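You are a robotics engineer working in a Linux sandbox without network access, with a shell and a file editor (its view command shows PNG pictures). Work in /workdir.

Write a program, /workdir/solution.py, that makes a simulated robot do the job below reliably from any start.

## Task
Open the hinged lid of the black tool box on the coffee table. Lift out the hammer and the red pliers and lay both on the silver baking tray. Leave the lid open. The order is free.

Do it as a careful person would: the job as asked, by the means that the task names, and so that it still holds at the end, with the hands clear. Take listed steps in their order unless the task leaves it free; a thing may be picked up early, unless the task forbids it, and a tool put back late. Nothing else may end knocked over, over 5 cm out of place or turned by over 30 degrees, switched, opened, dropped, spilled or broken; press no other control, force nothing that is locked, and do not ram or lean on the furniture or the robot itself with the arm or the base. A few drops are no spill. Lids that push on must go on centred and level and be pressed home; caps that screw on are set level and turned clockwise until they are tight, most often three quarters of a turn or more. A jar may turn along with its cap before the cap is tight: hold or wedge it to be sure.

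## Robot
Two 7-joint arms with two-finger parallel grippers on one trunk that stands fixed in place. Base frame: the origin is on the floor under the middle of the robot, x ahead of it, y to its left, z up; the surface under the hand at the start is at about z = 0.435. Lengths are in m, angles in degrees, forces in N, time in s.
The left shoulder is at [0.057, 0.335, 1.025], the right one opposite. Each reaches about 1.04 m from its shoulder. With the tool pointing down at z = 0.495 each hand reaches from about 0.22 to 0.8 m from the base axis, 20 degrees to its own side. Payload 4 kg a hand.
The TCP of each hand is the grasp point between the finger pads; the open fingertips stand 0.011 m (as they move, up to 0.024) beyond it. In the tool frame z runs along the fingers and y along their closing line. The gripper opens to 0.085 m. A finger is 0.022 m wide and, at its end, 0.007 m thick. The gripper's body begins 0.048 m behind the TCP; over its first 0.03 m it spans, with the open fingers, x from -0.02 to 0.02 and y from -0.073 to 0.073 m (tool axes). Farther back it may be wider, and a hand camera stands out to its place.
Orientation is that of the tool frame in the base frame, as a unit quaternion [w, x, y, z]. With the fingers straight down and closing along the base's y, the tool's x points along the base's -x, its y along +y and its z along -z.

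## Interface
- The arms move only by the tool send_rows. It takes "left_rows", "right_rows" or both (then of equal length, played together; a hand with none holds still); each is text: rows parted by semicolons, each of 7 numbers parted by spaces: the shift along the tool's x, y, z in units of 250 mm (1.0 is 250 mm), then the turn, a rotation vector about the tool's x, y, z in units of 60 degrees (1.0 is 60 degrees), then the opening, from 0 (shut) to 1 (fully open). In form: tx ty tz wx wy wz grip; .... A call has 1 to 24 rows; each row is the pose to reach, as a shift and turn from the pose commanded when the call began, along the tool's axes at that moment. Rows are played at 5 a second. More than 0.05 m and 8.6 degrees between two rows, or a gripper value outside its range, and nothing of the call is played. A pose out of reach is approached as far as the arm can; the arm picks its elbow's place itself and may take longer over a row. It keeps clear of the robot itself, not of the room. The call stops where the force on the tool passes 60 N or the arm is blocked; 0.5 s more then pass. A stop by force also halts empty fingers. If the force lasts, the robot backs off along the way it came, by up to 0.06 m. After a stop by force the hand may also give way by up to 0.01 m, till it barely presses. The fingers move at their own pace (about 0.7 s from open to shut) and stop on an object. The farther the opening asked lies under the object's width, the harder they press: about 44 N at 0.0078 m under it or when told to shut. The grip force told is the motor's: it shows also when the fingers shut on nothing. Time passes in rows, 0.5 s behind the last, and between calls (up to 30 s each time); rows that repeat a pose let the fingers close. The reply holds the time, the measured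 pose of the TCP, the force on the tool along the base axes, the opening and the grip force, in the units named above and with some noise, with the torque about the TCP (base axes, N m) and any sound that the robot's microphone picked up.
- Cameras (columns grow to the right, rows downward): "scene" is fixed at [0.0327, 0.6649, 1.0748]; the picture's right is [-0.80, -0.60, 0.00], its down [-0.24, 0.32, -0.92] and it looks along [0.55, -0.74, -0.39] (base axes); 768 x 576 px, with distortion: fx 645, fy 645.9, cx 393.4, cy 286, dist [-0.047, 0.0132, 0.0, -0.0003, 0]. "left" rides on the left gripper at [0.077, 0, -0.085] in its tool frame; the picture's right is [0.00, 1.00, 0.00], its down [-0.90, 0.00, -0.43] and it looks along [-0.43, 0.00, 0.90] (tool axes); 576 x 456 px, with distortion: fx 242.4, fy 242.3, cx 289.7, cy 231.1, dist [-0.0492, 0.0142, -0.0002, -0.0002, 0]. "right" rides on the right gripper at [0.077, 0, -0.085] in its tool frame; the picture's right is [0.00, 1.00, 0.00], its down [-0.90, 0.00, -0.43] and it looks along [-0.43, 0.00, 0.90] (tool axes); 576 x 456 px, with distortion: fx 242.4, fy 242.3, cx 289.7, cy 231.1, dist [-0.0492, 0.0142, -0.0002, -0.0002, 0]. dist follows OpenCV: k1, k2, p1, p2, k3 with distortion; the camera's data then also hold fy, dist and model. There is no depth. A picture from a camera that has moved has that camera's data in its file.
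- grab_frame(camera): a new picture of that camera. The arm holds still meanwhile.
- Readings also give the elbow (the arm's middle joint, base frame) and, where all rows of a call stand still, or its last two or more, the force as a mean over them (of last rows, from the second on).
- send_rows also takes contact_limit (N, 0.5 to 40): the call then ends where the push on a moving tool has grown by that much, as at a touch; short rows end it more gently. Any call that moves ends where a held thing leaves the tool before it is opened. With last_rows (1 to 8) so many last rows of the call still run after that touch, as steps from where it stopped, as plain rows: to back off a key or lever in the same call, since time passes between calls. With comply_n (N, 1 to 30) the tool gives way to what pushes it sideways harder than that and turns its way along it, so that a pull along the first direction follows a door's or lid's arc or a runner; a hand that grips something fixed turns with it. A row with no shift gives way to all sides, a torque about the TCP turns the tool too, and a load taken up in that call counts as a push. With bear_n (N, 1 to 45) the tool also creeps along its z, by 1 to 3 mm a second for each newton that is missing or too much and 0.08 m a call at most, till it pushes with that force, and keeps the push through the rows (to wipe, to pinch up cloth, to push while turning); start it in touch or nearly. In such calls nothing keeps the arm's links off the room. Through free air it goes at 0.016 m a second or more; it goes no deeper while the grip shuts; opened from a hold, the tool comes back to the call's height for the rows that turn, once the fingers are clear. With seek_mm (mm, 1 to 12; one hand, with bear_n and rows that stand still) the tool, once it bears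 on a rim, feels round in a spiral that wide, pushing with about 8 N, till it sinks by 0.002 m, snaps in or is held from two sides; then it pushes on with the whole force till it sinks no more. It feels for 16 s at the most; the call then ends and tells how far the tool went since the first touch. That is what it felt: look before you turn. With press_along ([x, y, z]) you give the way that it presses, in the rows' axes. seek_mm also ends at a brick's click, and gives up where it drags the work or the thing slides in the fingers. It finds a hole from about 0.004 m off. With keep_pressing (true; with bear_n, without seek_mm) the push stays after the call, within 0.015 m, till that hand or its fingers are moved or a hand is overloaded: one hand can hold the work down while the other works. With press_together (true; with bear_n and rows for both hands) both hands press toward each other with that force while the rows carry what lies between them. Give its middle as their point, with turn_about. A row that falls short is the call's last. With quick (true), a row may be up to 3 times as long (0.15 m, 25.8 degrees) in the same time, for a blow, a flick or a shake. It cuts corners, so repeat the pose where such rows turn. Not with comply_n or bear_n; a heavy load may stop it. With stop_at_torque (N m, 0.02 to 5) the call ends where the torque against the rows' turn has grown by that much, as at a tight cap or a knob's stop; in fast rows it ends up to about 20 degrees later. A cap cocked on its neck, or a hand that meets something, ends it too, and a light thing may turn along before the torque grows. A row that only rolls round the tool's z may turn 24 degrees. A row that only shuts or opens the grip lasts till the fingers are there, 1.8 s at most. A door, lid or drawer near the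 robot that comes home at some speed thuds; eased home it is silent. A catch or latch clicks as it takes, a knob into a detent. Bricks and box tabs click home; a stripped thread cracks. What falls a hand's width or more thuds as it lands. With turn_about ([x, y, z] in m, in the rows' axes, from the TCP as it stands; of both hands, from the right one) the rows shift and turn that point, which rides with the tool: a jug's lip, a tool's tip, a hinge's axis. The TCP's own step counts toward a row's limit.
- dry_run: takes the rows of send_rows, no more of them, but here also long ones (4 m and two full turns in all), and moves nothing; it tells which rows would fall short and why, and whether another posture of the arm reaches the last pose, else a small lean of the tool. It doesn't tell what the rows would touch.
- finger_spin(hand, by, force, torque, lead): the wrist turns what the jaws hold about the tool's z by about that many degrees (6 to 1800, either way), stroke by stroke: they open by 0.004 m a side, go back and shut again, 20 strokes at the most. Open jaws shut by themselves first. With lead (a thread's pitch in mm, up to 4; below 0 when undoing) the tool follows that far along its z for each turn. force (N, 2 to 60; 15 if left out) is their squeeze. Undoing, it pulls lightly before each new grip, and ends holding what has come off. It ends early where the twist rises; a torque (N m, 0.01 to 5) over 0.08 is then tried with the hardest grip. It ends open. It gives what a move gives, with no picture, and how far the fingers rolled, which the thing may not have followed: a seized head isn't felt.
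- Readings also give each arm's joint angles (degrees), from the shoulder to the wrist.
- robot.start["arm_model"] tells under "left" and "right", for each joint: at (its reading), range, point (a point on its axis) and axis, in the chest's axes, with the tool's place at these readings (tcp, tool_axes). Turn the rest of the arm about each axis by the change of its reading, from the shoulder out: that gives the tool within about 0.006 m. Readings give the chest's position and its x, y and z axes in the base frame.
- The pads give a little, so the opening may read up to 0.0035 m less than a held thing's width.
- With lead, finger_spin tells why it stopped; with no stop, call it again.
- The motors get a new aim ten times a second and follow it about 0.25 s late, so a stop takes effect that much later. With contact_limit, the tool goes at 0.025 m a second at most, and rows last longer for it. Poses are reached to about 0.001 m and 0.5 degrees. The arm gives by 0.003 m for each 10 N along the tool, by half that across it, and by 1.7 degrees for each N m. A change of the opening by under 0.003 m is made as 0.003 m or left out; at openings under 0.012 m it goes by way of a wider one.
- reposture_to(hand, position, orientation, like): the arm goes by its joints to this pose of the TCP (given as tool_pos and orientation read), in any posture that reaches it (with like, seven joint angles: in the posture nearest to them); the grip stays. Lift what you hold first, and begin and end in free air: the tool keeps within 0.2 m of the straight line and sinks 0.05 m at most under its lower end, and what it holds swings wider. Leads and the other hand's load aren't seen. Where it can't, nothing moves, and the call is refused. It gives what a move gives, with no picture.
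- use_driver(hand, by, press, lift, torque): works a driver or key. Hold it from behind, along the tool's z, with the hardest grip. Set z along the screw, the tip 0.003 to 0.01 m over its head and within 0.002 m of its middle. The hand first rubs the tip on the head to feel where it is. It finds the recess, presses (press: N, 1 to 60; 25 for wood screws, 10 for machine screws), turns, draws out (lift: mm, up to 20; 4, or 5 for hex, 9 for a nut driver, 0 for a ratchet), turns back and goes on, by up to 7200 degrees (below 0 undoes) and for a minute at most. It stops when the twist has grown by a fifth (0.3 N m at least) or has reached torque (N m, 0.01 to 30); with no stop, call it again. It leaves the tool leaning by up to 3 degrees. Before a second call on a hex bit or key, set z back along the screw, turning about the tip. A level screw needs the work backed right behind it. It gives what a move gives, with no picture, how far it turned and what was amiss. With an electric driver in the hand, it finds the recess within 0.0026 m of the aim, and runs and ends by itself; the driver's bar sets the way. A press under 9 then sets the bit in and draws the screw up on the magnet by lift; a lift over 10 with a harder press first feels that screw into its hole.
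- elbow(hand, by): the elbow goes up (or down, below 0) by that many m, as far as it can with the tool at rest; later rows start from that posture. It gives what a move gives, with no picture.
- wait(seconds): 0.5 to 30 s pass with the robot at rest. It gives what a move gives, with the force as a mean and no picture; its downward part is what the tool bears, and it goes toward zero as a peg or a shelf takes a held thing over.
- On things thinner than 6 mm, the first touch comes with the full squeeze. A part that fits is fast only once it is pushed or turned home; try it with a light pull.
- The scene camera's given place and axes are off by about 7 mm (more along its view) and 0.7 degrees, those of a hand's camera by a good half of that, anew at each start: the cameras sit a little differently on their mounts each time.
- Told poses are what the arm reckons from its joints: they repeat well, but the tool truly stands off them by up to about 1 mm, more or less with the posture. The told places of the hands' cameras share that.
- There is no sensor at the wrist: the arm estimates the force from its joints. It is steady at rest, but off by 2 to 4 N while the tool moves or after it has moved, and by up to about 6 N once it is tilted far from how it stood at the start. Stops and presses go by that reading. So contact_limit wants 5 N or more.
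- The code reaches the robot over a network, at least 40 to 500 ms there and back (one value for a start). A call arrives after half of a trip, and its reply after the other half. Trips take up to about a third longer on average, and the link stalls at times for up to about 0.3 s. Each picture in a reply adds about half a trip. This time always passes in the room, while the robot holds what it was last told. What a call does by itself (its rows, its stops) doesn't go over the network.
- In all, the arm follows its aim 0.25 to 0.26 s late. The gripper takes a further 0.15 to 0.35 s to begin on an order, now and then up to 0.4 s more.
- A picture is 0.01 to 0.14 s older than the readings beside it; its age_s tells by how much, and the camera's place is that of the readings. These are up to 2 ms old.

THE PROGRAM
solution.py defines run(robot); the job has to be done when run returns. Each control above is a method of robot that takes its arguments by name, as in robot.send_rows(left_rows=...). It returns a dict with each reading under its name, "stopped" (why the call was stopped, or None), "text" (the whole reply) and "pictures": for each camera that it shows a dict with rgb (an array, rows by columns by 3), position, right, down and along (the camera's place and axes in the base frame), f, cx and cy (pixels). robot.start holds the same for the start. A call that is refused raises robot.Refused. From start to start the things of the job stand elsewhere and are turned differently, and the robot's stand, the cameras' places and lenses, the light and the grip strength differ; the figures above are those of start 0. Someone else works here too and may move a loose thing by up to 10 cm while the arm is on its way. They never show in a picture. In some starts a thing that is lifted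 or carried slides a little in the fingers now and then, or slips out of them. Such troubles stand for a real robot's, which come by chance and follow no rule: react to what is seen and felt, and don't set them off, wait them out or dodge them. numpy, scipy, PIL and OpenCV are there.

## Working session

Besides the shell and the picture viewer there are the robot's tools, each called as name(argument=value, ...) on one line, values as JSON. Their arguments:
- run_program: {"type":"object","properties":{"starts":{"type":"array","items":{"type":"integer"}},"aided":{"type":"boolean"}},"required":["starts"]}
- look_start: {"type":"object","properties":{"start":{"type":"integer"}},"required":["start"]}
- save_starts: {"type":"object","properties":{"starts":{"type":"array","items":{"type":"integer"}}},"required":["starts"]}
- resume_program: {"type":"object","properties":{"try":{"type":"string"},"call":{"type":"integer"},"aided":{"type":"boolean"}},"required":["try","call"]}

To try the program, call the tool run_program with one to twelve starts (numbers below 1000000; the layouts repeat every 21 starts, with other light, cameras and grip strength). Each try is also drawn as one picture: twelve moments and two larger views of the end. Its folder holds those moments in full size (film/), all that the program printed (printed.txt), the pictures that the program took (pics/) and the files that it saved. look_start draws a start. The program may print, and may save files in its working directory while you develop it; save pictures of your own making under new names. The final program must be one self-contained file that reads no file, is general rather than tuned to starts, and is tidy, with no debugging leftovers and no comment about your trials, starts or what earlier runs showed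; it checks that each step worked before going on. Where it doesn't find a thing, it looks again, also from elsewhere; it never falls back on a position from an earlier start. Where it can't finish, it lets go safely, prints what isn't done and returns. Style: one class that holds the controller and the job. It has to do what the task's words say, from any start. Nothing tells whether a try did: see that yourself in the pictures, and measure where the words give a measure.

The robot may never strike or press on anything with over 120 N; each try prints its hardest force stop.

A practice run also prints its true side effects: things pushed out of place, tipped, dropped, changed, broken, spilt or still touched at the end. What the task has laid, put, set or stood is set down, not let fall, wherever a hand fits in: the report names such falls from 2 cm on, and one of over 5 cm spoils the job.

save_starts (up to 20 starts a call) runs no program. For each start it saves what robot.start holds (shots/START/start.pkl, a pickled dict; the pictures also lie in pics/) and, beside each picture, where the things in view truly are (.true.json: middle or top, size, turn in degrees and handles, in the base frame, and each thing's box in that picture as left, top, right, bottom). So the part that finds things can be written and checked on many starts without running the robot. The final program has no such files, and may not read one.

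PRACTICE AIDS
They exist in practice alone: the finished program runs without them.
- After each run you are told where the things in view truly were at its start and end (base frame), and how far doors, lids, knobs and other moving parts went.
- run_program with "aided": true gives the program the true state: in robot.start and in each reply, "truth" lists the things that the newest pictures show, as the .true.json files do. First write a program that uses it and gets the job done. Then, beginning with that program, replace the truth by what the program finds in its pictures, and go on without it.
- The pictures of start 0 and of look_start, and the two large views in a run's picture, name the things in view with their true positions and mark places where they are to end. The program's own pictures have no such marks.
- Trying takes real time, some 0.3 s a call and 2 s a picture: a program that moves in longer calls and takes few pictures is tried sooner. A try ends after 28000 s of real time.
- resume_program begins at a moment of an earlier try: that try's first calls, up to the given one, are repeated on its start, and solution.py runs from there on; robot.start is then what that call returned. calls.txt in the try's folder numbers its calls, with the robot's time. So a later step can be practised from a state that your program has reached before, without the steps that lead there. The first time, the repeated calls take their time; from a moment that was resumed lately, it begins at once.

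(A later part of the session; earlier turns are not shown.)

```bash
cd /workdir; grep -v "^stayed .* \[0. 0. 0.\]" runs/028_start106/printed.txt | cut -c1-150 | sed -n 14,34p; echo ------; grep -v "^stayed .* \[0. 0. 0.\]" runs/028_start120/printed.txt | grep -v "^spot box\|^spot pliers\|0.0 \[-7\|0.0 \[-20" | cut -c1-170 | sed -n 12,90p; ls runs/028_start106/pics/*.png | tail -8
```

```text
pry 84.4 left [0.5446, 0.2159, 0.532] F [-5.9, 25.5, -3.9] T [-0.12, -0.22, -0.71] gap 0.0867 [-56.9, 119.9, -64.6, 78.8, -140.4, -36.2, -59.6] [[-71.
pry 89.9 left [0.5414, 0.2112, 0.5466] F [-3.8, 29.2, -6.8] T [0.29, -0.12, -0.75] gap 0.0867 [-64.9, 124.5, -62.5, 86.6, -141.8, -25.8, -35.3] [[-67.
choose left 0.23 0.06 [7.0, 44.0, -30.0, 82.0, 23.0, 61.0, 138.0]
choose right 0.25 0.0 [-73.0, 39.0, -75.0, 99.0, -141.0, -73.0, -11.0]
spot box [ 0.574  0.111 -2.   ] 0.0
choose right 0.56 0.06 [27.0, 56.0, -45.0, 65.0, -130.0, -67.0, -75.0]
choose left 0.29 0.0 [-73.0, 39.0, -75.0, 99.0, -141.0, -73.0, -11.0]
spot box [ 0.574  0.111 -2.   ] 0.0
spot box [ 0.574  0.111 -2.   ] 0.0
bar 149.7 right [0.5439, 0.108, 0.6463] F [2.4, 0.3, 1.7] T [0.09, 0.15, -0.13] gap 0.0221 
bar up 151.8 right [0.5436, 0.0982, 0.6566] F [4.2, 1.9, -2.3] T [-0.11, 0.33, 0.09] gap 0.0221 [2.4 0.3 1.7] 8.644263233256357 
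swung 161.2 right [0.5357, -0.098, 0.6472] F [0.0, 3.6, -8.5] T [0.01, -0.65, 0.27] gap 0.0221 101.90954119790543 
choose left 0.36 0.22 [7.0, 44.0, -30.0, 81.0, 23.0, 61.0, 138.0]
spot box [ 0.574  0.109 -2.   ] 105.0
choose left 0.0 0.0 [7.0, 44.0, -30.0, 81.0, 23.0, 61.0, 138.0]
spot box [ 0.574  0.109 -2.   ] 105.0
spot pliers [ 0.5747  0.168  -2.    ] (1, [0.437, 0.456])
spot hammer [ 0.573  0.084 -2.   ] (0, [0.439, 0.47])
choose left 1.01 0.8 [7.0, 32.0, -30.0, 107.0, 22.0, 35.0, -47.0]
spot hammer [ 0.573  0.084 -2.   ] (0, [0.439, 0.47])
at hammer 204.3 left [0.4739, 0.0909, 0.4657] F [-1.0, 0.2, 2.3] T [0.02, -0.23, 0.2] gap 0.0483 [-0.0009  0.0005 -0.0003] stopped in row 6 (left hand
------
bar up 133.6 right [0.6794, 0.1423, 0.6557] F [3.4, 1.2, -2.3] T [0.07, 0.44, 0.35] gap 0.0221 [ 1.7 -3.   1.8] 8.96896596870754 
swung 142.5 right [0.6748, -0.0532, 0.6468] F [0.2, 3.7, -3.1] T [-0.49, 0.73, 0.38] gap 0.0221 102.37216552773185 
choose left 0.47 0.23 [5.0, 59.0, -30.0, 49.0, -154.0, -78.0, -28.0]
choose left 0.17 0.0 [5.0, 59.0, -30.0, 49.0, -154.0, -77.0, -28.0]
spot hammer [ 0.708  0.129 -1.   ] (0, [0.439, 0.47])
choose left 3.26 1.35 [37.0, 42.0, 35.0, 86.0, -38.0, 52.0, 11.0]
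spot hammer [ 0.708  0.129 -1.   ] (0, [0.439, 0.47])
at hammer 177.6 left [0.6097, 0.133, 0.4658] F [-0.7, -0.9, 0.7] T [0.1, -0.03, 0.07] gap 0.0483 [-0.     -0.0007 -0.0002] stopped in row 6 (left hand): the force on the 
spot hammer [ 0.708  0.129 -1.   ] (0, [0.439, 0.47])
shut 178.9 left [0.6105, 0.133, 0.4667] F [1.8, -0.9, 1.5] T [-0.03, -0.12, 0.0] gap 0.025 19.6 
spot tray [ 0.662 -0.143  7.   ] (0, [0.435, 0.453])
down 200.6 left [0.5663, -0.19, 0.6151] F [-0.3, -2.3, -4.1] T [-0.06, -0.07, -0.03] gap 0.024 [-0.0014 -0.0082  0.1491] stopped in row 6 (left hand): the force on the to
down 203.2 left [0.5658, -0.1925, 0.6071] F [-2.4, -2.3, -4.2] T [0.18, -0.25, 0.03] gap 0.024 [-0.0019 -0.0107  0.1411] stopped in row 10 (left hand): the force on the t
spot tray [ 0.662 -0.143  7.   ] (0, [0.435, 0.453])
down 211.0 left [0.5674, -0.184, 0.6191] F [-1.4, -1.4, -3.2] T [0.17, -0.22, 0.06] gap 0.0237 [-0.0003 -0.0022  0.1531] stopped in row 6 (left hand): the force on the to
down 213.5 left [0.5672, -0.1874, 0.6123] F [-1.3, -1.9, -2.4] T [0.09, -0.27, -0.03] gap 0.0237 [-0.0005 -0.0056  0.1463] stopped in row 10 (left hand): the force on the
spot tray [ 0.662 -0.143  7.   ] (0, [0.435, 0.453])
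down 221.6 left [0.5691, -0.1824, 0.6055] F [-0.6, -0.4, -6.1] T [0.1, -0.19, 0.17] gap 0.0237 [ 0.0014 -0.0006  0.1395] stopped in row 5 (left hand): the force on the to
down 223.6 left [0.5688, -0.183, 0.6011] F [-1.1, -1.9, -5.0] T [0.24, -0.38, 0.13] gap 0.0237 [ 0.0011 -0.0012  0.1351] stopped in row 7 (left hand): the force on the to
carried 225.7 left [0.5689, -0.1807, 0.8698] F [0.6, -1.1, -5.8] T [0.1, -0.08, 0.06] gap 0.0237 False 
down 239.4 left [0.6082, 0.1332, 0.4721] F [-1.4, -0.1, -2.9] T [0.0, -0.1, -0.12] gap 0.024 [-0.0023  0.0002  0.0054] stopped in row 7 (left hand): the force on the tool
down 241.2 left [0.6105, 0.1332, 0.4719] F [-0.5, -1.2, -2.9] T [0.15, -0.15, -0.11] gap 0.024 [0.     0.0002 0.0052] stopped in row 6 (left hand): the force on the tool 
choose left 0.3 0.04 [5.0, 59.0, -30.0, 49.0, 26.0, 77.0, 152.0]
spot hammer [ 0.692  0.129 -1.   ] (0, [0.439, 0.47])
choose left 3.41 1.49 [38.0, 41.0, 35.0, 90.0, -37.0, 50.0, 11.0]
spot hammer [ 0.692  0.129 -1.   ] (0, [0.439, 0.47])
at hammer 279.3 left [0.5946, 0.1332, 0.4656] F [-0.7, -0.2, -1.0] T [-0.06, -0.13, -0.06] gap 0.0483 [ 0.0009 -0.0005 -0.0004] stopped in row 6 (left hand): the force on
spot hammer [ 0.692  0.129 -1.   ] (0, [0.439, 0.47])
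shut 281.3 left [0.5948, 0.1327, 0.4665] F [1.3, -0.4, 1.5] T [-0.01, -0.12, -0.04] gap 0.025 19.4 
carried 283.6 left [0.5945, 0.1334, 0.5117] F [1.1, -0.6, -0.5] T [0.13, 0.02, -0.11] gap 0.0 False stopped in row 10 (left hand): the held thing left the tool; the comma
choose left 0.3 0.05 [5.0, 59.0, -30.0, 49.0, 26.0, 77.0, 152.0]
spot hammer [ 0.69   0.123 -1.   ] (0, [0.439, 0.47])
choose left 3.65 1.73 [39.0, 41.0, 35.0, 90.0, -37.0, 50.0, 11.0]
spot hammer [ 0.69   0.123 -1.   ] (0, [0.439, 0.47])
at hammer 320.6 left [0.5907, 0.1264, 0.4657] F [-0.9, -2.1, -0.8] T [0.22, -0.05, 0.01] gap 0.0483 [-0.001  -0.0013 -0.0003] stopped in row 6 (left hand): the force on t
spot hammer [ 0.69   0.123 -1.   ] (0, [0.439, 0.47])
shut 322.2 left [0.5914, 0.1264, 0.4666] F [-0.5, -1.1, 1.0] T [0.18, -0.19, -0.07] gap 0.025 19.9 
spot tray [ 0.662 -0.143  7.   ] (0, [0.435, 0.453])
down 339.8 left [0.5701, -0.1819, 0.5969] F [-1.6, 0.3, -4.6] T [0.02, -0.23, -0.01] gap 0.025 [ 2.400e-03 -1.000e-04  1.309e-01] stopped in row 5 (left hand): the force 
down 341.6 left [0.5697, -0.1831, 0.5965] F [-1.5, -0.2, -3.5] T [0.07, -0.16, -0.04] gap 0.025 [ 0.002  -0.0013  0.1305] stopped in row 6 (left hand): the force on the t
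spot tray [ 0.662 -0.143  7.   ] (0, [0.435, 0.453])
down 350.4 left [0.5663, -0.1815, 0.5816] F [-1.4, -0.1, -4.3] T [0.08, -0.29, -0.09] gap 0.024 [-0.0014  0.0003  0.1156] stopped in row 4 (left hand): the force on the t
down 352.1 left [0.567, -0.1817, 0.5805] F [-1.0, 0.1, -4.4] T [0.08, -0.29, -0.13] gap 0.024 [-7.000e-04  1.000e-04  1.145e-01] stopped in row 6 (left hand): the force o
spot tray [ 0.662 -0.143  7.   ] (0, [0.435, 0.453])
down 361.1 left [0.5687, -0.1841, 0.5865] F [2.1, -1.2, -1.6] T [-0.2, -0.18, -0.02] gap 0.024 [ 0.001  -0.0023  0.1205] stopped in row 5 (right hand): the arm was blocke
down 362.3 left [0.5715, -0.1859, 0.5911] F [2.2, -1.9, -0.4] T [0.08, -0.23, -0.12] gap 0.024 [ 0.0038 -0.0041  0.1251] stopped in row 4 (right hand): the arm was blocke
spot tray [ 0.676 -0.139  8.   ] (0, [0.435, 0.453])
stayed tray [0.014 0.004 1.   ]
carried 369.0 left [0.5656, -0.1817, 0.8689] F [-1.6, -0.1, -5.6] T [-0.05, -0.4, -0.01] gap 0.024 False 
down 384.1 left [0.5911, 0.1266, 0.4701] F [-0.6, 0.0, -2.6] T [-0.08, -0.15, 0.14] gap 0.0243 [-0.0003  0.0002  0.0035] stopped in row 7 (left hand): the force on the to
choose left 0.3 0.05 [5.0, 59.0, -30.0, 49.0, 26.0, 77.0, 152.0]
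spot hammer [ 0.687  0.123 -1.   ] (0, [0.439, 0.47])
choose left 4.49 2.28 [39.0, 40.0, 35.0, 90.0, -37.0, 50.0, 11.0]
spot hammer [ 0.687  0.123 -1.   ] (0, [0.439, 0.47])
at hammer 422.5 left [0.5876, 0.1278, 0.4655] F [-0.2, -1.7, 0.8] T [0.23, -0.13, -0.18] gap 0.048 [-0.0011  0.0001 -0.0005] stopped in row 6 (left hand): the force on th
spot hammer [ 0.687  0.123 -1.   ] (0, [0.439, 0.47])
shut 424.0 left [0.5886, 0.128, 0.4665] F [0.1, -1.6, 1.5] T [0.21, -0.18, -0.08] gap 0.025 20.1 
spot tray [ 0.676 -0.139  8.   ] (0, [0.435, 0.453])
down 441.6 left [0.5825, -0.184, 0.6031] F [-0.3, -0.2, -2.9] T [0.01, 0.15, -0.05] gap 0.024 [ 1.000e-04 -4.500e-03  1.371e-01] stopped in row 5 (left hand): the force o
down 443.2 left [0.5825, -0.1863, 0.6045] F [-1.6, -2.4, -0.1] T [-0.1, -0.23, -0.11] gap 0.024 [ 1.000e-04 -6.800e-03  1.385e-01] stopped in row 5 (right hand): the arm 
spot tray [ 0.687 -0.133 10.   ] (0, [0.435, 0.453])
stayed tray [0.011 0.006 2.   ]
spot tray [ 0.687 -0.133 10.   ] (0, [0.435, 0.453])
down 456.6 left [0.5952, -0.1769, 0.6107] F [-1.3, -2.1, -2.8] T [0.18, 0.08, -0.04] gap 0.024 [ 0.0004 -0.0002  0.1447] stopped in row 4 (left hand): the force on the to
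down 458.3 left [0.6038, -0.1799, 0.6255] F [2.6, -0.9, 8.2] T [0.03, 0.0, -0.02] gap 0.024 [ 0.009  -0.0032  0.1595] stopped in row 5 (left hand): the force on the tool 
spot tray [ 0.687 -0.133 10.   ] (0, [0.435, 0.453])
down 466.9 left [0.5954, -0.1748, 0.6167] F [2.0, 1.0, 6.6] T [-0.67, -0.78, 0.0] gap 0.024 [0.0006 0.0019 0.1507] stopped in row 2 (left hand): the force on the tool cha
down 468.1 left [0.5944, -0.1742, 0.62] F [-2.6, 0.9, -9.3] T [-0.06, -0.62, -0.03] gap 0.024 [-0.0004  0.0025  0.154 ] stopped in row 2 (left hand): the force on the too
carried 470.3 left [0.5982, -0.1791, 0.8783] F [-0.2, -0.6, -3.7] T [-0.09, 0.01, 0.02] gap 0.024 False 
down 485.3 left [0.5882, 0.1273, 0.4742] F [0.8, -2.4, -6.8] T [0.19, 0.0, 0.03] gap 0.0243 [-0.0004 -0.0007  0.0077] stopped in row 6 (left hand): the force on the tool 
down 487.4 left [0.5881, 0.1275, 0.4693] F [0.3, -2.4, -3.9] T [0.16, -0.1, 0.13] gap 0.0243 [-0.0005 -0.0005  0.0028] stopped in row 8 (left hand): the force on the tool
choose left 0.3 0.05 [5.0, 59.0, -30.0, 49.0, 26.0, 77.0, 152.0]
spot hammer [ 0.683  0.124 -1.   ] (0, [0.439, 0.47])
choose left 1.99 1.71 [0.0, 46.0, -30.0, 78.0, 16.0, 58.0, -29.0]
spot hammer [ 0.683  0.124 -1.   ] (0, [0.439, 0.47])
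at hammer 529.3 left [0.588, 0.1286, 0.4644] F [-0.8, -1.2, 0.6] T [0.06, -0.03, 0.04] gap 0.048 [-0.0001 -0.     -0.0001] stopped in row 6 (left hand): the force on the 
spot hammer [ 0.683  0.124 -1.   ] (0, [0.439, 0.47])
shut 530.8 left [0.5884, 0.1287, 0.4654] F [-1.0, -0.9, 1.8] T [-0.02, -0.29, -0.17] gap 0.025 19.5 
down 538.5 left [0.6145, 0.158, 0.466] F [-1.4, -1.0, -4.9] T [0.16, -0.15, 0.1] gap 0.0243 [ 0.0004 -0.0006  0.0015] stopped in row 9 (left hand): the force on the tool 
runs/028_start106/pics/151_left.png
runs/028_start106/pics/156_left.png
runs/028_start106/pics/161_left.png
runs/028_start106/pics/168_left.png
runs/028_start106/pics/174_left.png
runs/028_start106/pics/178_left.png
runs/028_start106/pics/186_left.png
runs/028_start106/pics/198_left.png
```

```bash
cd /workdir && ls && ls src tools && wc -l src/* && cat tools/mk.sh && cat src/10_head.py src/20_arm.py
```

```text
__pycache__
out
pics
runs
shots
solution.py
src
start0
tools
src:
10_head.py
20_arm.py
30_move.py
41_truth.py
45_look.py
50_lid.py
60_tools.py
70_job.py
90_dev.py
99_run.py

tools:
base.py
d1.py
d2.py
d3.py
d4.py
d5.py
d6.py
e1.py
e10.py
e2.py
e3.py
e4.py
e5.py
e6.py
e7.py
e8.py
e9.py
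k1.py
k2.py
kin.py
layouts.py
mk.sh
mont.py
off.py
ov.py
p1.py
p2.py
p3.py
p4.py
p5.py
p6.py
p7.py
rect.py
res.py
summ.py
t.py
v1.py
v2.py
v3.py
  123 src/10_head.py
  158 src/20_arm.py
  128 src/30_move.py
   29 src/41_truth.py
   56 src/45_look.py
  106 src/50_lid.py
  238 src/60_tools.py
   42 src/70_job.py
   12 src/90_dev.py
    3 src/99_run.py
  895 total
#!/bin/bash
cd /workdir/src
case $1 in
aided) cat 10_head.py 20_arm.py 30_move.py 41_truth.py 45_look.py 50_lid.py 60_tools.py 70_job.py 90_dev.py 99_run.py > ../solution.py;;
dev) cat 10_head.py 20_arm.py 30_move.py 40_see.py 45_look.py 50_lid.py 60_tools.py 70_job.py 90_dev.py 99_run.py > ../solution.py;;
esac
python3 -m py_compile ../solution.py
"""Open the tool box and lay the hammer and the pliers on the baking tray."""
import itertools
from collections import namedtuple

import cv2
import numpy as np
from scipy.optimize import minimize
from scipy.spatial.distance import cdist
from scipy.spatial.transform import Rotation

# A hand's pose in a tool's frame, its opening before it shuts, and the width that it then holds.
Grasp = namedtuple('Grasp', 'hand tool pose gap width')


class ToolBoxJob:
    """Controller and job. Lengths are in m, angles in degrees, forces in N.

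    A pose is (position, rotation matrix); a place is (x, y, yaw) on the table.
    The box's x runs along its hinge and its y points to its front.
    A tool's x runs from its head to the end of its handles.
    """

    HANDS = ('left', 'right')
    DOWN = np.diag([-1.0, 1.0, -1.0])
    OPENING = 0.085
    TABLE = 0.435
    SAFE = 0.87                      # height at which a hand clears the open lid
    HOVER = 0.63                     # height from which a hand goes down by feel
    HOP = 0.035                      # lift for a short carry
    PARK = {'left': (0.42, 0.52, 0.96), 'right': (0.42, -0.52, 0.96)}
    MOTOR_TORQUE = np.array([36.5, 36.5, 36.5, 36.5, 8.3, 8.3, 8.3])
    LOWEST_ELBOW = 0.72
    ARM_LENGTH = 0.735               # from the shoulder to the wrist
    HAND_LENGTH = 0.31               # from the wrist to the TCP

    BOX_HALF = (0.2, 0.1)
    BOX_WALL = 0.005
    RIM = 0.559
    LID_TOP = 0.614
    BAR_TOP = 0.633
    HINGE = (0.0, -0.107, 0.559)
    LID_OPEN = 105.0
    LID_AJAR = 2.4
    FLOORS = {'box': ((0.178, 0.086), 0.439), 'tray': ((0.172, 0.112), 0.439)}   # half size and height

    # Each tool as balls (x, y, radius), and its grips as (x, y, yaw, opening, width held).
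    BODY = {'hammer': [(-0.142, y, 0.015) for y in np.linspace(-0.036, 0.036, 5)]
                      + [(x, 0.0, 0.015) for x in np.linspace(-0.12, 0.14, 14)],
            'pliers': [(x, 0.0, 0.012) for x in (-0.078, -0.06, -0.04)]
                      + [(x, y, 0.008) for x in np.linspace(-0.015, 0.072, 6) for y in (-0.019, 0.019)]}
    GRIPS = {'hammer': [(-0.095, 0.0, 0.0, 0.048, 0.025)],
             'pliers': [(0.008, -0.0175, -7.0, 0.028, 0.015), (0.008, 0.0175, 7.0, 0.028, 0.015)]}
    WEIGHT = {'hammer': 6.5, 'pliers': 3.0}
    WAIST = {'hammer': 0.013, 'pliers': 0.0075}      # height at which the handle is widest

    def __init__(self, robot):
        self.robot = robot
        self.now = dict(robot.start)
        self.grip = {hand: 1.0 for hand in self.HANDS}
        self.arms = {hand: self.read_arm(hand) for hand in self.HANDS}
        self.shapes = {}
        self.places = {}
        self.laid = set()
        self.lid_angle = 0.0

    # ------------------------------------------------------------ geometry

    @staticmethod
    def turn(axis, degrees):
        """Rotation about 'x', 'y', 'z' or a unit vector."""
        x, y, z = np.eye(3)['xyz'.index(axis)] if isinstance(axis, str) else axis
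        cross = np.array([[0, -z, y], [z, 0, -x], [-y, x, 0]])
        angle = np.radians(degrees)
        return np.eye(3) + np.sin(angle) * cross + (1 - np.cos(angle)) * cross @ cross

    @staticmethod
    def rotvec(matrix):
        return np.degrees(Rotation.from_matrix(matrix).as_rotvec())

    @staticmethod
    def wrap(degrees, period=360.0):
        return (degrees + period / 2) % period - period / 2

    def from_place(self, place, points):
        return np.asarray(points) @ self.turn('z', place[2]).T + (place[0], place[1], 0.0)

    def to_place(self, place, points):
        return (np.asarray(points) - (place[0], place[1], 0.0)) @ self.turn('z', place[2])

    def placed(self, place, position, rotation):
        """A pose given in a place's frame, in the base frame."""
        return self.from_place(place, position), self.turn('z', place[2]) @ rotation

    def carried_along(self, place, before, after):
        """Where a place ends up if what it lies on is moved."""
        x, y, _ = self.from_place(after, self.to_place(before, (place[0], place[1], 0.0)))
        return np.array([x, y, place[2] + after[2] - before[2]])

    @staticmethod
    def shifted(pose, by):
        return pose[0] + by, pose[1]

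    @staticmethod
    def raised(pose, height):
        return np.array([pose[0][0], pose[0][1], height]), pose[1]

    @staticmethod
    def swung(pose, centre, rotation):
        return centre + rotation @ (pose[0] - centre), rotation @ pose[1]

    def between(self, start, ways, step, angle):
        """Poses from start through the ways, at most step and angle apart."""
        poses = []
        for end in ways:
            spin = self.rotvec(start[1].T @ end[1])
            count = int(np.ceil(max(np.linalg.norm(end[0] - start[0]) / step,
                                    np.linalg.norm(spin) / angle, 1e-6)))
            for share in np.arange(1, count + 1) / count:
                part = Rotation.from_rotvec(spin * share, degrees=True).as_matrix()
                poses.append((start[0] + (end[0] - start[0]) * share, start[1] @ part))
            start = end
        return poses

    # ----------------------------------------------------------- arm model

    def read_arm(self, hand):
        model = self.now['arm_model'][hand]
        chest = np.array(self.now['chest position'])
        axes = np.array(self.now['chest axes']).T
        joint_axes = np.array(model['axis']) @ axes.T
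        position, rotation = self.pose(hand)
        camera = self.now['pictures'][hand]
        return {'at': np.array(model['at']),
                'range': np.array(model['range']),
                'point': np.array(model['point']) @ axes.T + chest,
                'axis': joint_axes / np.linalg.norm(joint_axes, axis=1, keepdims=True),
                'tcp': axes @ model['tcp'] + chest,
                'tool': axes @ np.array(model['tool_axes']).T,
                'eye': rotation.T @ (camera['position'] - position),
                'gaze': rotation.T @ camera['along']}

    def forward(self, hand, joints):
        """The tool's pose, and a point and the axis of each joint."""
        arm = self.arms[hand]
        rotation, shift, points, axes = np.eye(3), np.zeros(3), [], []
        for point, axis, angle in zip(arm['point'], arm['axis'], joints - arm['at']):
            points.append(rotation @ point + shift)
            axes.append(rotation @ axis)
            rotation = rotation @ self.turn(axis, angle)
            shift = points[-1] - rotation @ point
        return (rotation @ arm['tcp'] + shift, rotation @ arm['tool']), np.array(points), np.array(axes)

    def solve(self, hand, pose, joints, hold_elbow=False):
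        """Joint angles near the given ones that reach the pose, or None."""
        low, high = self.arms[hand]['range'].T + [[3.0], [-3.0]]
        joints, best, idle = np.clip(joints, low, high), np.inf, 0
        for _ in range(40):
            (position, rotation), points, axes = self.forward(hand, joints)
            miss = np.r_[pose[0] - position, 0.3 * np.radians(self.rotvec(pose[1] @ rotation.T))]
            size = np.linalg.norm(miss)
            if size < 5e-4:
                return joints
            best, idle = (size, 0) if size < 0.97 * best else (best, idle + 1)
            if idle > 3:
                break
            jacobian = np.vstack([np.cross(axes, position - points).T, 0.3 * axes.T])
            if hold_elbow:
                jacobian[:, 2] = 0.0
            for _ in range(3):
                step = np.degrees(jacobian.T @ np.linalg.solve(jacobian @ jacobian.T + 1e-4 * np.eye(6), miss))
                stuck = ((joints >= high) & (step > 0)) | ((joints <= low) & (step < 0))
                if not stuck.any():
                    break
                jacobian[:, stuck] = 0.0
            joints = np.clip(joints + step * min(1.0, 25.0 / np.abs(step).max(initial=1e-9)), low, high)
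        return None

    def postures(self, hand, pose):
        """Elbow-up postures that reach the pose."""
        found = []
        last_axis = self.arms[hand]['axis'][6] @ self.arms[hand]['tool'][:, 2]
        for elbow in (-30.0, -45.0, -60.0, -75.0, -10.0, 10.0, 35.0):
            for roll in (-90.0, 30.0, 150.0):
                joints = np.array([0.0, 75.0, elbow, 80.0, roll, 45.0, 0.0])
                joints[6] = last_axis * self.rotvec(self.forward(hand, joints)[0][1].T @ pose[1])[2]
                joints = self.solve(hand, pose, joints, hold_elbow=True)
                if joints is not None:
                    mirrored = self.wrap(joints * [1, 1, 1, 1, 1, -1, 1] + [0, 0, 0, 0, 180, 0, 180])
                    found += [joints, self.solve(hand, pose, mirrored, hold_elbow=True)]
                    break
        return [joints for joints in found if joints is not None]

    def stretch(self, hand, poses):
        """A quick cost for reaching far; infinite if a pose is surely out of reach."""
        wrists = np.array([position - self.HAND_LENGTH * rotation[:, 2] for position, rotation in poses])
        share = np.linalg.norm(wrists - self.arms[hand]['point'][1], axis=1).max() / self.ARM_LENGTH
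        return max(0.0, share - 0.9) * 8.0 if share < 0.99 else np.inf

    def strain(self, points, axes, pose, load):
        """The largest share of a motor's torque that the arm's weight and a load on the tool take up."""
        shoulder, elbow, wrist = points[1], points[3], points[5]
        torque = np.cross(pose[0] - points, load)
        for carriers, weight, centre in ((3, 22.9, (shoulder + elbow) / 2), (5, 15.8, (elbow + wrist) / 2),
                                         (7, 22.4, (wrist + pose[0]) / 2)):
            torque[:carriers] += np.cross(centre - points[:carriers], (0.0, 0.0, -weight))
        return np.abs((torque * axes).sum(axis=1) / self.MOTOR_TORQUE).max()

    def follow(self, hand, joints, poses, loads):
        """The effort of following the poses from a posture (0 is easy), or None if the arm cannot."""
        limits = self.arms[hand]['range']
        effort = abs(joints[2] + 30.0) / 300.0
        margin, strain, room = 25.0, 0.7, 0.05
        for pose, load in zip(poses, loads):
            joints = self.solve(hand, pose, joints)
            if joints is None:
                return None
            _, points, axes = self.forward(hand, joints)
            links = np.vstack([np.linspace(points[5], points[3], 8), np.linspace(points[3], points[1], 6)])
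            room = min(room, self.clearance(np.c_[links, np.full(len(links), 0.05)]))
            margin = min(margin, np.abs(joints[:, None] - limits).min())
            strain = max(strain, self.strain(points, axes, pose, load))
            if room < 0.012 or points[3, 2] < self.LOWEST_ELBOW:
                return None
        return effort + ((25.0 - margin) / 20.0) ** 2 + ((strain - 0.7) / 0.25) ** 2 + (0.05 - room) / 0.04

    def ranked_postures(self, hand, ways, load):
        """(effort, posture at the first way) for following the ways, best first. The load acts from the second on."""
        free = [ways[0]] + self.between(ways[0], ways[1:2], 0.12, 22.0)[:-1]
        laden = ways[1:2] + self.between(ways[min(1, len(ways) - 1)], ways[2:], 0.12, 22.0)
        loads = [np.zeros(3)] * len(free) + [load] * len(laden)
        options = [(self.follow(hand, joints, free + laden, loads), joints) for joints in self.postures(hand, ways[0])]
        return sorted((option for option in options if option[0] is not None), key=lambda option: option[0])

    # ----------------------------------------------------------- clearance

    def tip_reach(self, gap):
        """How far the fingertips stand beyond the TCP at an opening."""
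        return np.sqrt(0.0575 ** 2 - (gap / 2 - 0.0055) ** 2) - 0.033

    def hand_shape(self, hand, gap):
        """The hand as balls (x, y, z, radius) in the tool frame."""
        if (hand, gap) not in self.shapes:
            tip, half, share = self.tip_reach(gap), gap / 2, gap / self.OPENING
            joint = np.array([half + 0.0257, tip - 0.051])
            knuckle = np.array([0.0555 + 0.0066 * min(1.0, 1.7 * share), -0.063 - 0.024 * share])
            outline = [(half + 0.0035, tip - back, 0.004) for back in (0.004, 0.012, 0.02, 0.03)]
            outline += [(half + 0.011, tip - 0.036, 0.006)]
            outline += [(*point, 0.007) for point in np.linspace(joint, knuckle, 4)]
            balls = [(x, side * y, z, r) for y, z, r in outline for side in (-1, 1) for x in (-0.007, 0.007)]
            balls += [(0.0, y, -0.068, 0.02) for y in (-0.025, 0.0, 0.025)]
            balls += [(0.0, 0.0, -back, 0.041) for back in np.arange(0.105, 0.29, 0.025)]
            balls += [(0.0, 0.0, -0.31, 0.055), (-0.036, 0.0, -0.09, 0.02), (-0.036, 0.0, -0.115, 0.02)]
            balls += [(0.056, y, -0.155, 0.028) for y in (-0.025, 0.0, 0.025)]
            balls += [(*(self.arms[hand]['eye'] - 0.016 * self.arms[hand]['gaze']), 0.025)]
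            self.shapes[hand, gap] = np.array(balls)
        return self.shapes[hand, gap]

    @staticmethod
    def posed(balls, pose):
        return np.c_[balls[:, :3] @ pose[1].T + pose[0], balls[:, 3]]

    @staticmethod
    def block_distance(points, low, high):
        beyond = np.maximum(np.asarray(low) - points, points - np.asarray(high))
        return np.linalg.norm(np.maximum(beyond, 0.0), axis=1) + np.minimum(beyond.max(axis=1), 0.0)

    def clearance(self, balls):
        """Least distance of the balls from the box's walls and its lid."""
        if 'box' not in self.places:
            return 1.0
        points = self.to_place(self.places['box'], balls[:, :3])
        (length, width), wall = self.BOX_HALF, self.BOX_WALL
        folded = np.c_[np.abs(points[:, :2]), points[:, 2]]
        on_lid = (points - self.HINGE) @ self.turn('x', self.lid_angle) + self.HINGE
        distance = np.min([
            self.block_distance(folded, (length - wall, -1.0, 0.0), (length, width, self.RIM)),
            self.block_distance(folded, (-1.0, width - wall, 0.0), (length, width, self.RIM)),
            self.block_distance(on_lid, (-length, -width, self.RIM), (length, width + 0.006, self.LID_TOP)),
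            self.block_distance(on_lid, (-0.08, -0.011, self.RIM), (0.08, 0.011, self.BAR_TOP))], axis=0)
        return float((distance - balls[:, 3]).min())
```

```bash
cd /workdir && cat src/30_move.py src/41_truth.py src/45_look.py src/50_lid.py
```

```text
    # --------------------------------------------------------------- moves

    def call(self, control, **arguments):
        reply = getattr(self.robot, control)(**arguments)
        self.now.update(reply)
        return reply

    def pose(self, hand):
        w, x, y, z = self.now[hand + '_orientation']
        return np.array(self.now[hand + '_tool_pos']), Rotation.from_quat([x, y, z, w]).as_matrix()

    def force(self, hand):
        return np.array(self.now[hand + '_force'])

    def gap(self, hand):
        return self.now[hand + '_finger_gap']

    def rows(self, hand, start, poses):
        lines = []
        for position, rotation in poses:
            row = (*(start[1].T @ (position - start[0]) / 0.25),
                   *(self.rotvec(start[1].T @ rotation) / 60.0), self.grip[hand])
            lines.append(' '.join('%.5f' % value for value in row))
        return {hand + '_rows': ';'.join(lines)}

    def is_at(self, hand, pose, within=0.008):
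        position, rotation = self.pose(hand)
        return (np.linalg.norm(position - pose[0]) < within
                and np.linalg.norm(self.rotvec(rotation.T @ pose[1])) < 500 * within)

    def go(self, hand, ways, step=0.04, angle=7.0, **options):
        """Move through the ways in straight lines. True if nothing stopped the hand."""
        start = self.pose(hand)
        poses = self.between(start, ways, step, angle)
        while poses:
            part, poses = poses[:24], poses[24:]
            if self.call('send_rows', **self.rows(hand, start, part), **options)['stopped']:
                return False
            start = part[-1]
            if not self.is_at(hand, start, 0.02):
                return False
        return True

    def nudge(self, hand, by, step=0.01, **options):
        return self.go(hand, [self.shifted(self.pose(hand), by)], step, **options)

    def creep(self, hand, ways, limit=12.0):
        """Like go, but slowly, and stopping at a touch."""
        return self.go(hand, ways, 0.005, 2.0, contact_limit=limit)

    def feel(self, hand, by, limit=6.0):
        """Creep by the shift until the hand touches something. True if it did."""
        self.nudge(hand, by, 0.002, contact_limit=limit)
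        return self.touched()

    def touched(self):
        return 'force' in (self.now['stopped'] or '')

    def set_gap(self, hand, gap):
        self.grip[hand] = float(np.clip(gap / self.OPENING, 0.0, 1.0))
        self.go(hand, [self.pose(hand)])

    def in_reach(self, hand, ways):
        start = self.pose(hand)
        poses = self.between(start, ways, 0.2, 30.0)
        if len(poses) > 24:
            poses = ways[:24]
        try:
            return 'every row is in reach' in self.robot.dry_run(**self.rows(hand, start, poses))['text']
        except self.robot.Refused:
            return False

    def can_follow(self, hand, ways, weight):
        """Whether the arm can carry a weight through the ways from its present posture."""
        poses = self.between(self.pose(hand), ways, 0.12, 22.0)
        effort = self.follow(hand, np.array(self.now[hand + '_joint angles']), poses, [(0.0, 0.0, -weight)] * len(poses))
        return effort is not None and self.in_reach(hand, ways)

    def reposture(self, hand, pose, joints):
        x, y, z, w = Rotation.from_matrix(pose[1]).as_quat()
        try:
            self.call('reposture_to', hand=hand, position=pose[0].tolist(),
                      orientation=[w, x, y, z], like=joints.tolist())
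        except self.robot.Refused:
            return False
        return self.is_at(hand, pose)

    def rise(self, hand):
        """Straight up to the height at which the hand may travel."""
        if self.pose(hand)[0][2] < self.SAFE - 0.01:
            self.go(hand, [self.raised(self.pose(hand), self.SAFE)])
        return self.pose(hand)[0][2] > self.SAFE - 0.03

    def choose(self, options, load=(0.0, 0.0, 0.0)):
        """Bring a hand high over the start of the best option that its arm can follow, and return that option.

        An option is (cost, hand, ways, anything else).
        """
        ranked = []
        for cost, option in sorted(((option[0] + self.stretch(*option[1:3]), option) for option in options),
                                   key=lambda entry: entry[0]):
            hand, ways = option[1:3]
            if cost == np.inf or len(ranked) >= 4 and cost + 0.3 > ranked[0][0]:
                break
            ways = [self.raised(ways[0], max(self.SAFE, ways[0][0][2])), *ways]
            for effort, joints in self.ranked_postures(hand, ways, load)[:2]:
                change = np.abs(joints - self.now[hand + '_joint angles']).max() / 1200.0
                ranked.append((cost + effort + change, joints, ways, option))
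            ranked.sort(key=lambda entry: entry[0])
        for _, joints, ways, option in ranked[:8]:
            hand = option[1]
            self.log('choose', hand, round(_, 2), round(option[0], 2), joints.round().tolist())
            self.make_room(hand, ways)
            if self.rise(hand) and self.reposture(hand, ways[0], joints) and self.in_reach(hand, ways[1:]):
                return option
        return None

    def make_room(self, hand, ways):
        """Park the other hand if it is idle and near the ways."""
        other = self.HANDS[1 - self.HANDS.index(hand)]
        position = self.pose(other)[0]
        side = np.sign(self.PARK[other][1])
        if position[2] > self.SAFE - 0.03 and min(side * (position[1] - way[0][1]) for way in ways) < 0.4:
            self.park(other)

    def park(self, hand):
        pose = np.array(self.PARK[hand]), self.DOWN
        return self.is_at(hand, pose) or bool(self.choose([(0.0, hand, [pose])]))
    def picture(self, hand):
        import pickle
        p = dict(self.now['pictures'][hand]); p['truth'] = self.now.get('truth'); p['hand'] = hand; p['gap'] = self.gap(hand)
        p['pose'] = self.pose(hand); p['places'] = dict(self.places); p['lid'] = self.lid_angle; p['grip'] = self.grip[hand]
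        import inspect; p['why'] = [f.function for f in inspect.stack()[1:5]]; p['asked'] = []
        self.count = getattr(self, 'count', 0) + 1; p['file'] = 'look%02d.pkl' % self.count
        return p

    def spot(self, name, picture):
        import pickle
        picture['asked'].append(name); pickle.dump(picture, open(picture['file'], 'wb'))
        T = {t['name']: t for t in picture['truth']}
        if name == 'box':
            lid, t = T.get('tool box lid'), T.get('tool box')
            if lid: self.lid_angle = self.LID_OPEN if lid['now'] > 60 else 0.0
            if t: place = np.array([*t['centre'][:2], self.wrap(t['yaw'], 180)])
            elif lid:
                yaw = np.degrees(np.arctan2(lid['axis'][1], lid['axis'][0]))
                place = np.array([*self.from_place([*lid['pivot'][:2], yaw], (0, 0.107, 0))[:2], yaw])
            else: return False
        else:
            t = T.get({'tray': 'baking tray'}.get(name, name))
            if not t: return False
            place = np.array([*t['centre'][:2], self.wrap(t['yaw'], 180) if name == 'tray' else self.wrap(t['yaw'] + 180)])
            if name == 'pliers': place[:2] = self.from_place(place, (0, -0.009, 0))[:2]
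        self.log('spot', name, place.round(4), self.lid_angle if name == 'box' else (t['tilt'], t['foot_top_z']))
        self.places[name] = place
        return True

    # ------------------------------------------------------------- looking

    def view(self, hand):
        self.call('grab_frame', camera=hand)
        return self.picture(hand)

    def survey(self, place):
        """A picture of a place from above, or None."""
        options, target = [], np.array([place[0], place[1], 0.5])
        for hand, yaw, lean in itertools.product(self.HANDS, (0.0, 90.0, -90.0), (0.0, 15.0)):
            rotation = self.turn('y', -lean) @ self.DOWN @ self.turn('z', yaw)
            ray, eye = rotation @ (-0.22, 0.0, 1.0), rotation @ self.arms[hand]['eye']
            position = target + ray * (self.SAFE + eye[2] - target[2]) / ray[2] - eye
            far = np.linalg.norm(position - self.pose(hand)[0])
            options.append((abs(yaw) / 150.0 + lean / 30.0 + far / 2.0, hand, [(position, rotation)]))
        option = self.choose(options)
        if option is None:
            return None
        self.set_gap(option[1], self.OPENING)
        return self.view(option[1])

    def find(self, name):
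        """Look for a thing from above: first where it was last, then all over the table."""
        holders = list(self.FLOORS) if name in self.BODY else []
        last = [self.holder_at(self.places[name]) or name] if holders and name in self.places else [name]
        aims = [(thing, self.places[thing]) for thing in dict.fromkeys(last + holders) if thing in self.places]
        aims += [(None, np.array([x, y, 0.0])) for x in (0.45, 0.68) for y in (0.15, -0.2)]
        for _ in range(len(aims) + 2):
            if not aims:
                break
            thing, aim = aims.pop(0)
            picture = self.survey(aim)
            if picture is None:
                continue
            if thing in holders:
                self.spot(thing, picture)
                for other in set(self.BODY) - {name}:
                    self.spot(other, picture)
            if self.spot(name, picture):
                if np.linalg.norm(self.places[name][:2] - aim[:2]) < (0.18 if holders else 0.07):
                    return True
                aims.insert(0, (name, self.places[name]))
        return False

    def stayed(self, name, hand):
        """A last look before a touch. False if the thing is seen to have been moved."""
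        before = self.places[name]
        riders = [tool for tool in self.BODY if tool in self.places and self.holder_at(self.places[tool]) == name]
        if not self.spot(name, self.view(hand)):
            return True
        after = self.places[name]
        for tool in riders:
            self.places[tool] = self.carried_along(self.places[tool], before, after)
        self.log('stayed', name, (after - before).round(4))
        return np.linalg.norm(after[:2] - before[:2]) < 0.012 and abs(self.wrap(after[2] - before[2])) < 5.0


    # ------------------------------------------------------------- the lid

    def box_axes(self):
        """The box's hinge line and front, and the sign of its end that is nearer to the robot."""
        along, front, _ = self.turn('z', self.places['box'][2]).T
        return along, front, -np.sign(along[:2] @ self.places['box'][:2])

    def wall_pose(self, side, along, finger, rotation):
        """A point of the open hand just under the rim, a little way off the box's front (side 1) or back (-1)."""
        point = np.array([along, side * (self.BOX_HALF[1] + 0.026), self.RIM - 0.005])
        return self.placed(self.places['box'], point - rotation @ finger, rotation)

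    def touch_wall(self, options, inward, load):
        """Set the fingertips against a wall. Gives the option taken, or None if the wall is not where it was seen."""
        self.set_gap(options[0][1], self.OPENING)
        option = self.choose(options, load)
        if option is None:
            return None
        hand, pose = option[1], option[2][0]
        touched = (self.go(hand, [self.shifted(pose, -0.02 * inward + (0.0, 0.0, 0.12))]) and self.stayed('box', hand)
                   and self.creep(hand, [pose]) and self.feel(hand, 0.04 * inward) and (self.pose(hand)[0] - pose[0]) @ inward > 0.008)
        return option if touched else None

    def free_catch(self, behind, ahead, push):
        """Lift the lid's tab past its catch, which may hold more than the box weighs.

        One hand backs the box. The other pins its front with one finger and rolls about it, so
        that its second finger comes up under the tab.
        """
        _, front, near = self.box_axes()
        pinning = np.array([0.011, -near * 0.046, 0.011])
        lifting = np.array([0.011, near * 0.0495, 0.011])
        rolled = lambda pose, by: self.swung(pose, pose[0] + pose[1] @ pinning, self.turn(front, near * by))
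        backs, pries = [], []
        for lean, flip in itertools.product((35.0, 50.0), (1.0, -1.0)):
            rotation = self.turn('x', lean) @ self.DOWN @ self.turn('z', 90.0 * flip)
            pose = self.wall_pose(-1, near * 0.075, np.array([0.011 * flip, 0.0, 0.011]), rotation)
            backs.append((lean / 100.0 - flip / 5.0, behind, [pose, self.shifted(pose, 0.03 * front)]))
        for roll in (26.0, 19.0, 12.0):
            rotation = (self.turn('y', near * roll) @ self.turn('z', -near * 3.5) @ self.turn('x', -60.0)
                        @ self.DOWN @ self.turn('z', -90.0))
            pose = self.wall_pose(1, -near * 0.015, lifting, rotation)
            pries.append((-roll / 70.0, ahead, [pose, rolled(self.shifted(pose, -0.035 * front), 14.0)], roll))
        backed = self.touch_wall(backs, front, -push * front)
        backing = self.pose(behind)
        option = backed and self.touch_wall(pries, -front, push * front - (0.0, 0.0, 14.0))
        ready = bool(option) and self.stayed('box', behind)
        if ready:
            for angles in (np.zeros(8), np.r_[np.zeros(4), np.linspace(1.0, 18.0 + option[3] / 5.0, 20)]):
                start = self.pose(ahead)
                self.call('send_rows', **self.rows(ahead, start, [rolled(start, angle) for angle in angles]),
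                          bear_n=push, press_along=(start[1].T @ -front).tolist(), keep_pressing=True)
                self.note('pry', ahead, self.now[ahead + '_joint angles'], (self.to_place(self.places['box'], [self.pose(ahead)[0] + self.pose(ahead)[1] @ f for f in (pinning, lifting)]) * 1000).round(1).tolist())
        if self.pose(ahead)[0][2] < self.SAFE - 0.05:
            self.nudge(ahead, 0.05 * front, 0.004)
        if backed:
            self.go(behind, [backing], 0.003)
        if self.pose(behind)[0][2] < self.SAFE - 0.05:
            self.nudge(behind, -0.03 * front)
        self.rise(ahead)
        self.rise(behind)
        return ready

    def lid_arc(self, grasp, angles):
        hinge = self.from_place(self.places['box'], self.HINGE)
        return [self.swung(grasp, hinge, self.turn(self.box_axes()[0], angle)) for angle in angles]

    def swing_lid(self, hand):
        """Take the lid by its bar and swing it open. False if it is missed or still caught."""
        along, _, near = self.box_axes()
        options = []
        for lean, shift in itertools.product((0.0, 12.0, 25.0, 38.0), (0.03, -0.03)):
            rotation = self.turn('y', near * lean) @ self.DOWN @ self.turn('z', 90.0 + 90.0 * near)
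            grasp = (near * shift, 0.0, self.BAR_TOP + 0.009), rotation
            options.append((lean / 200.0, hand, self.lid_arc(self.placed(self.places['box'], *grasp), range(2, 103, 10)), grasp))
        self.set_gap(hand, 0.055)
        option = self.choose(options, (0.0, 0.0, -6.0))
        if option is None:
            return False
        if not (self.go(hand, [self.shifted(option[2][0], (0.0, 0.0, 0.12))]) and self.stayed('box', hand)):
            return False
        grasp = self.lid_arc(self.placed(self.places['box'], *option[3]), [2.0])[0]
        if not (self.go(hand, [self.shifted(grasp, (0.0, 0.0, 0.07))]) and self.creep(hand, [grasp])
                and self.stayed('box', hand)):
            return False
        self.set_gap(hand, 0.0)
        idle, height = self.force(hand), self.pose(hand)[0][2]
        angle = lambda: 2.0 + self.rotvec(self.pose(hand)[1] @ grasp[1].T) @ along

        def swing(goal, step):
            by = goal - angle()
            return self.go(hand, self.lid_arc(self.pose(hand), np.linspace(0.0, by, int(abs(by) / step) + 2)[1:]))

        self.note('bar', hand)
        free = 0.012 < self.gap(hand) < 0.032 and swing(9.0, 1.0)
        self.note('bar up', hand, idle, angle())
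        free = free and idle[2] - self.force(hand)[2] < 14.0 and self.pose(hand)[0][2] > height + 0.0075
        opened = free and all(swing(goal, 3.0) and self.gap(hand) > 0.012 for goal in (35.0, 60.0, 85.0, 102.0))
        self.note('swung', hand, angle())
        if not opened and self.gap(hand) > 0.012:
            swing(2.0, 2.0)
        self.set_gap(hand, 0.045)
        self.nudge(hand, -0.07 * self.pose(hand)[1][:, 2])
        self.lid_angle = self.LID_OPEN if opened else 0.0
        return opened
```

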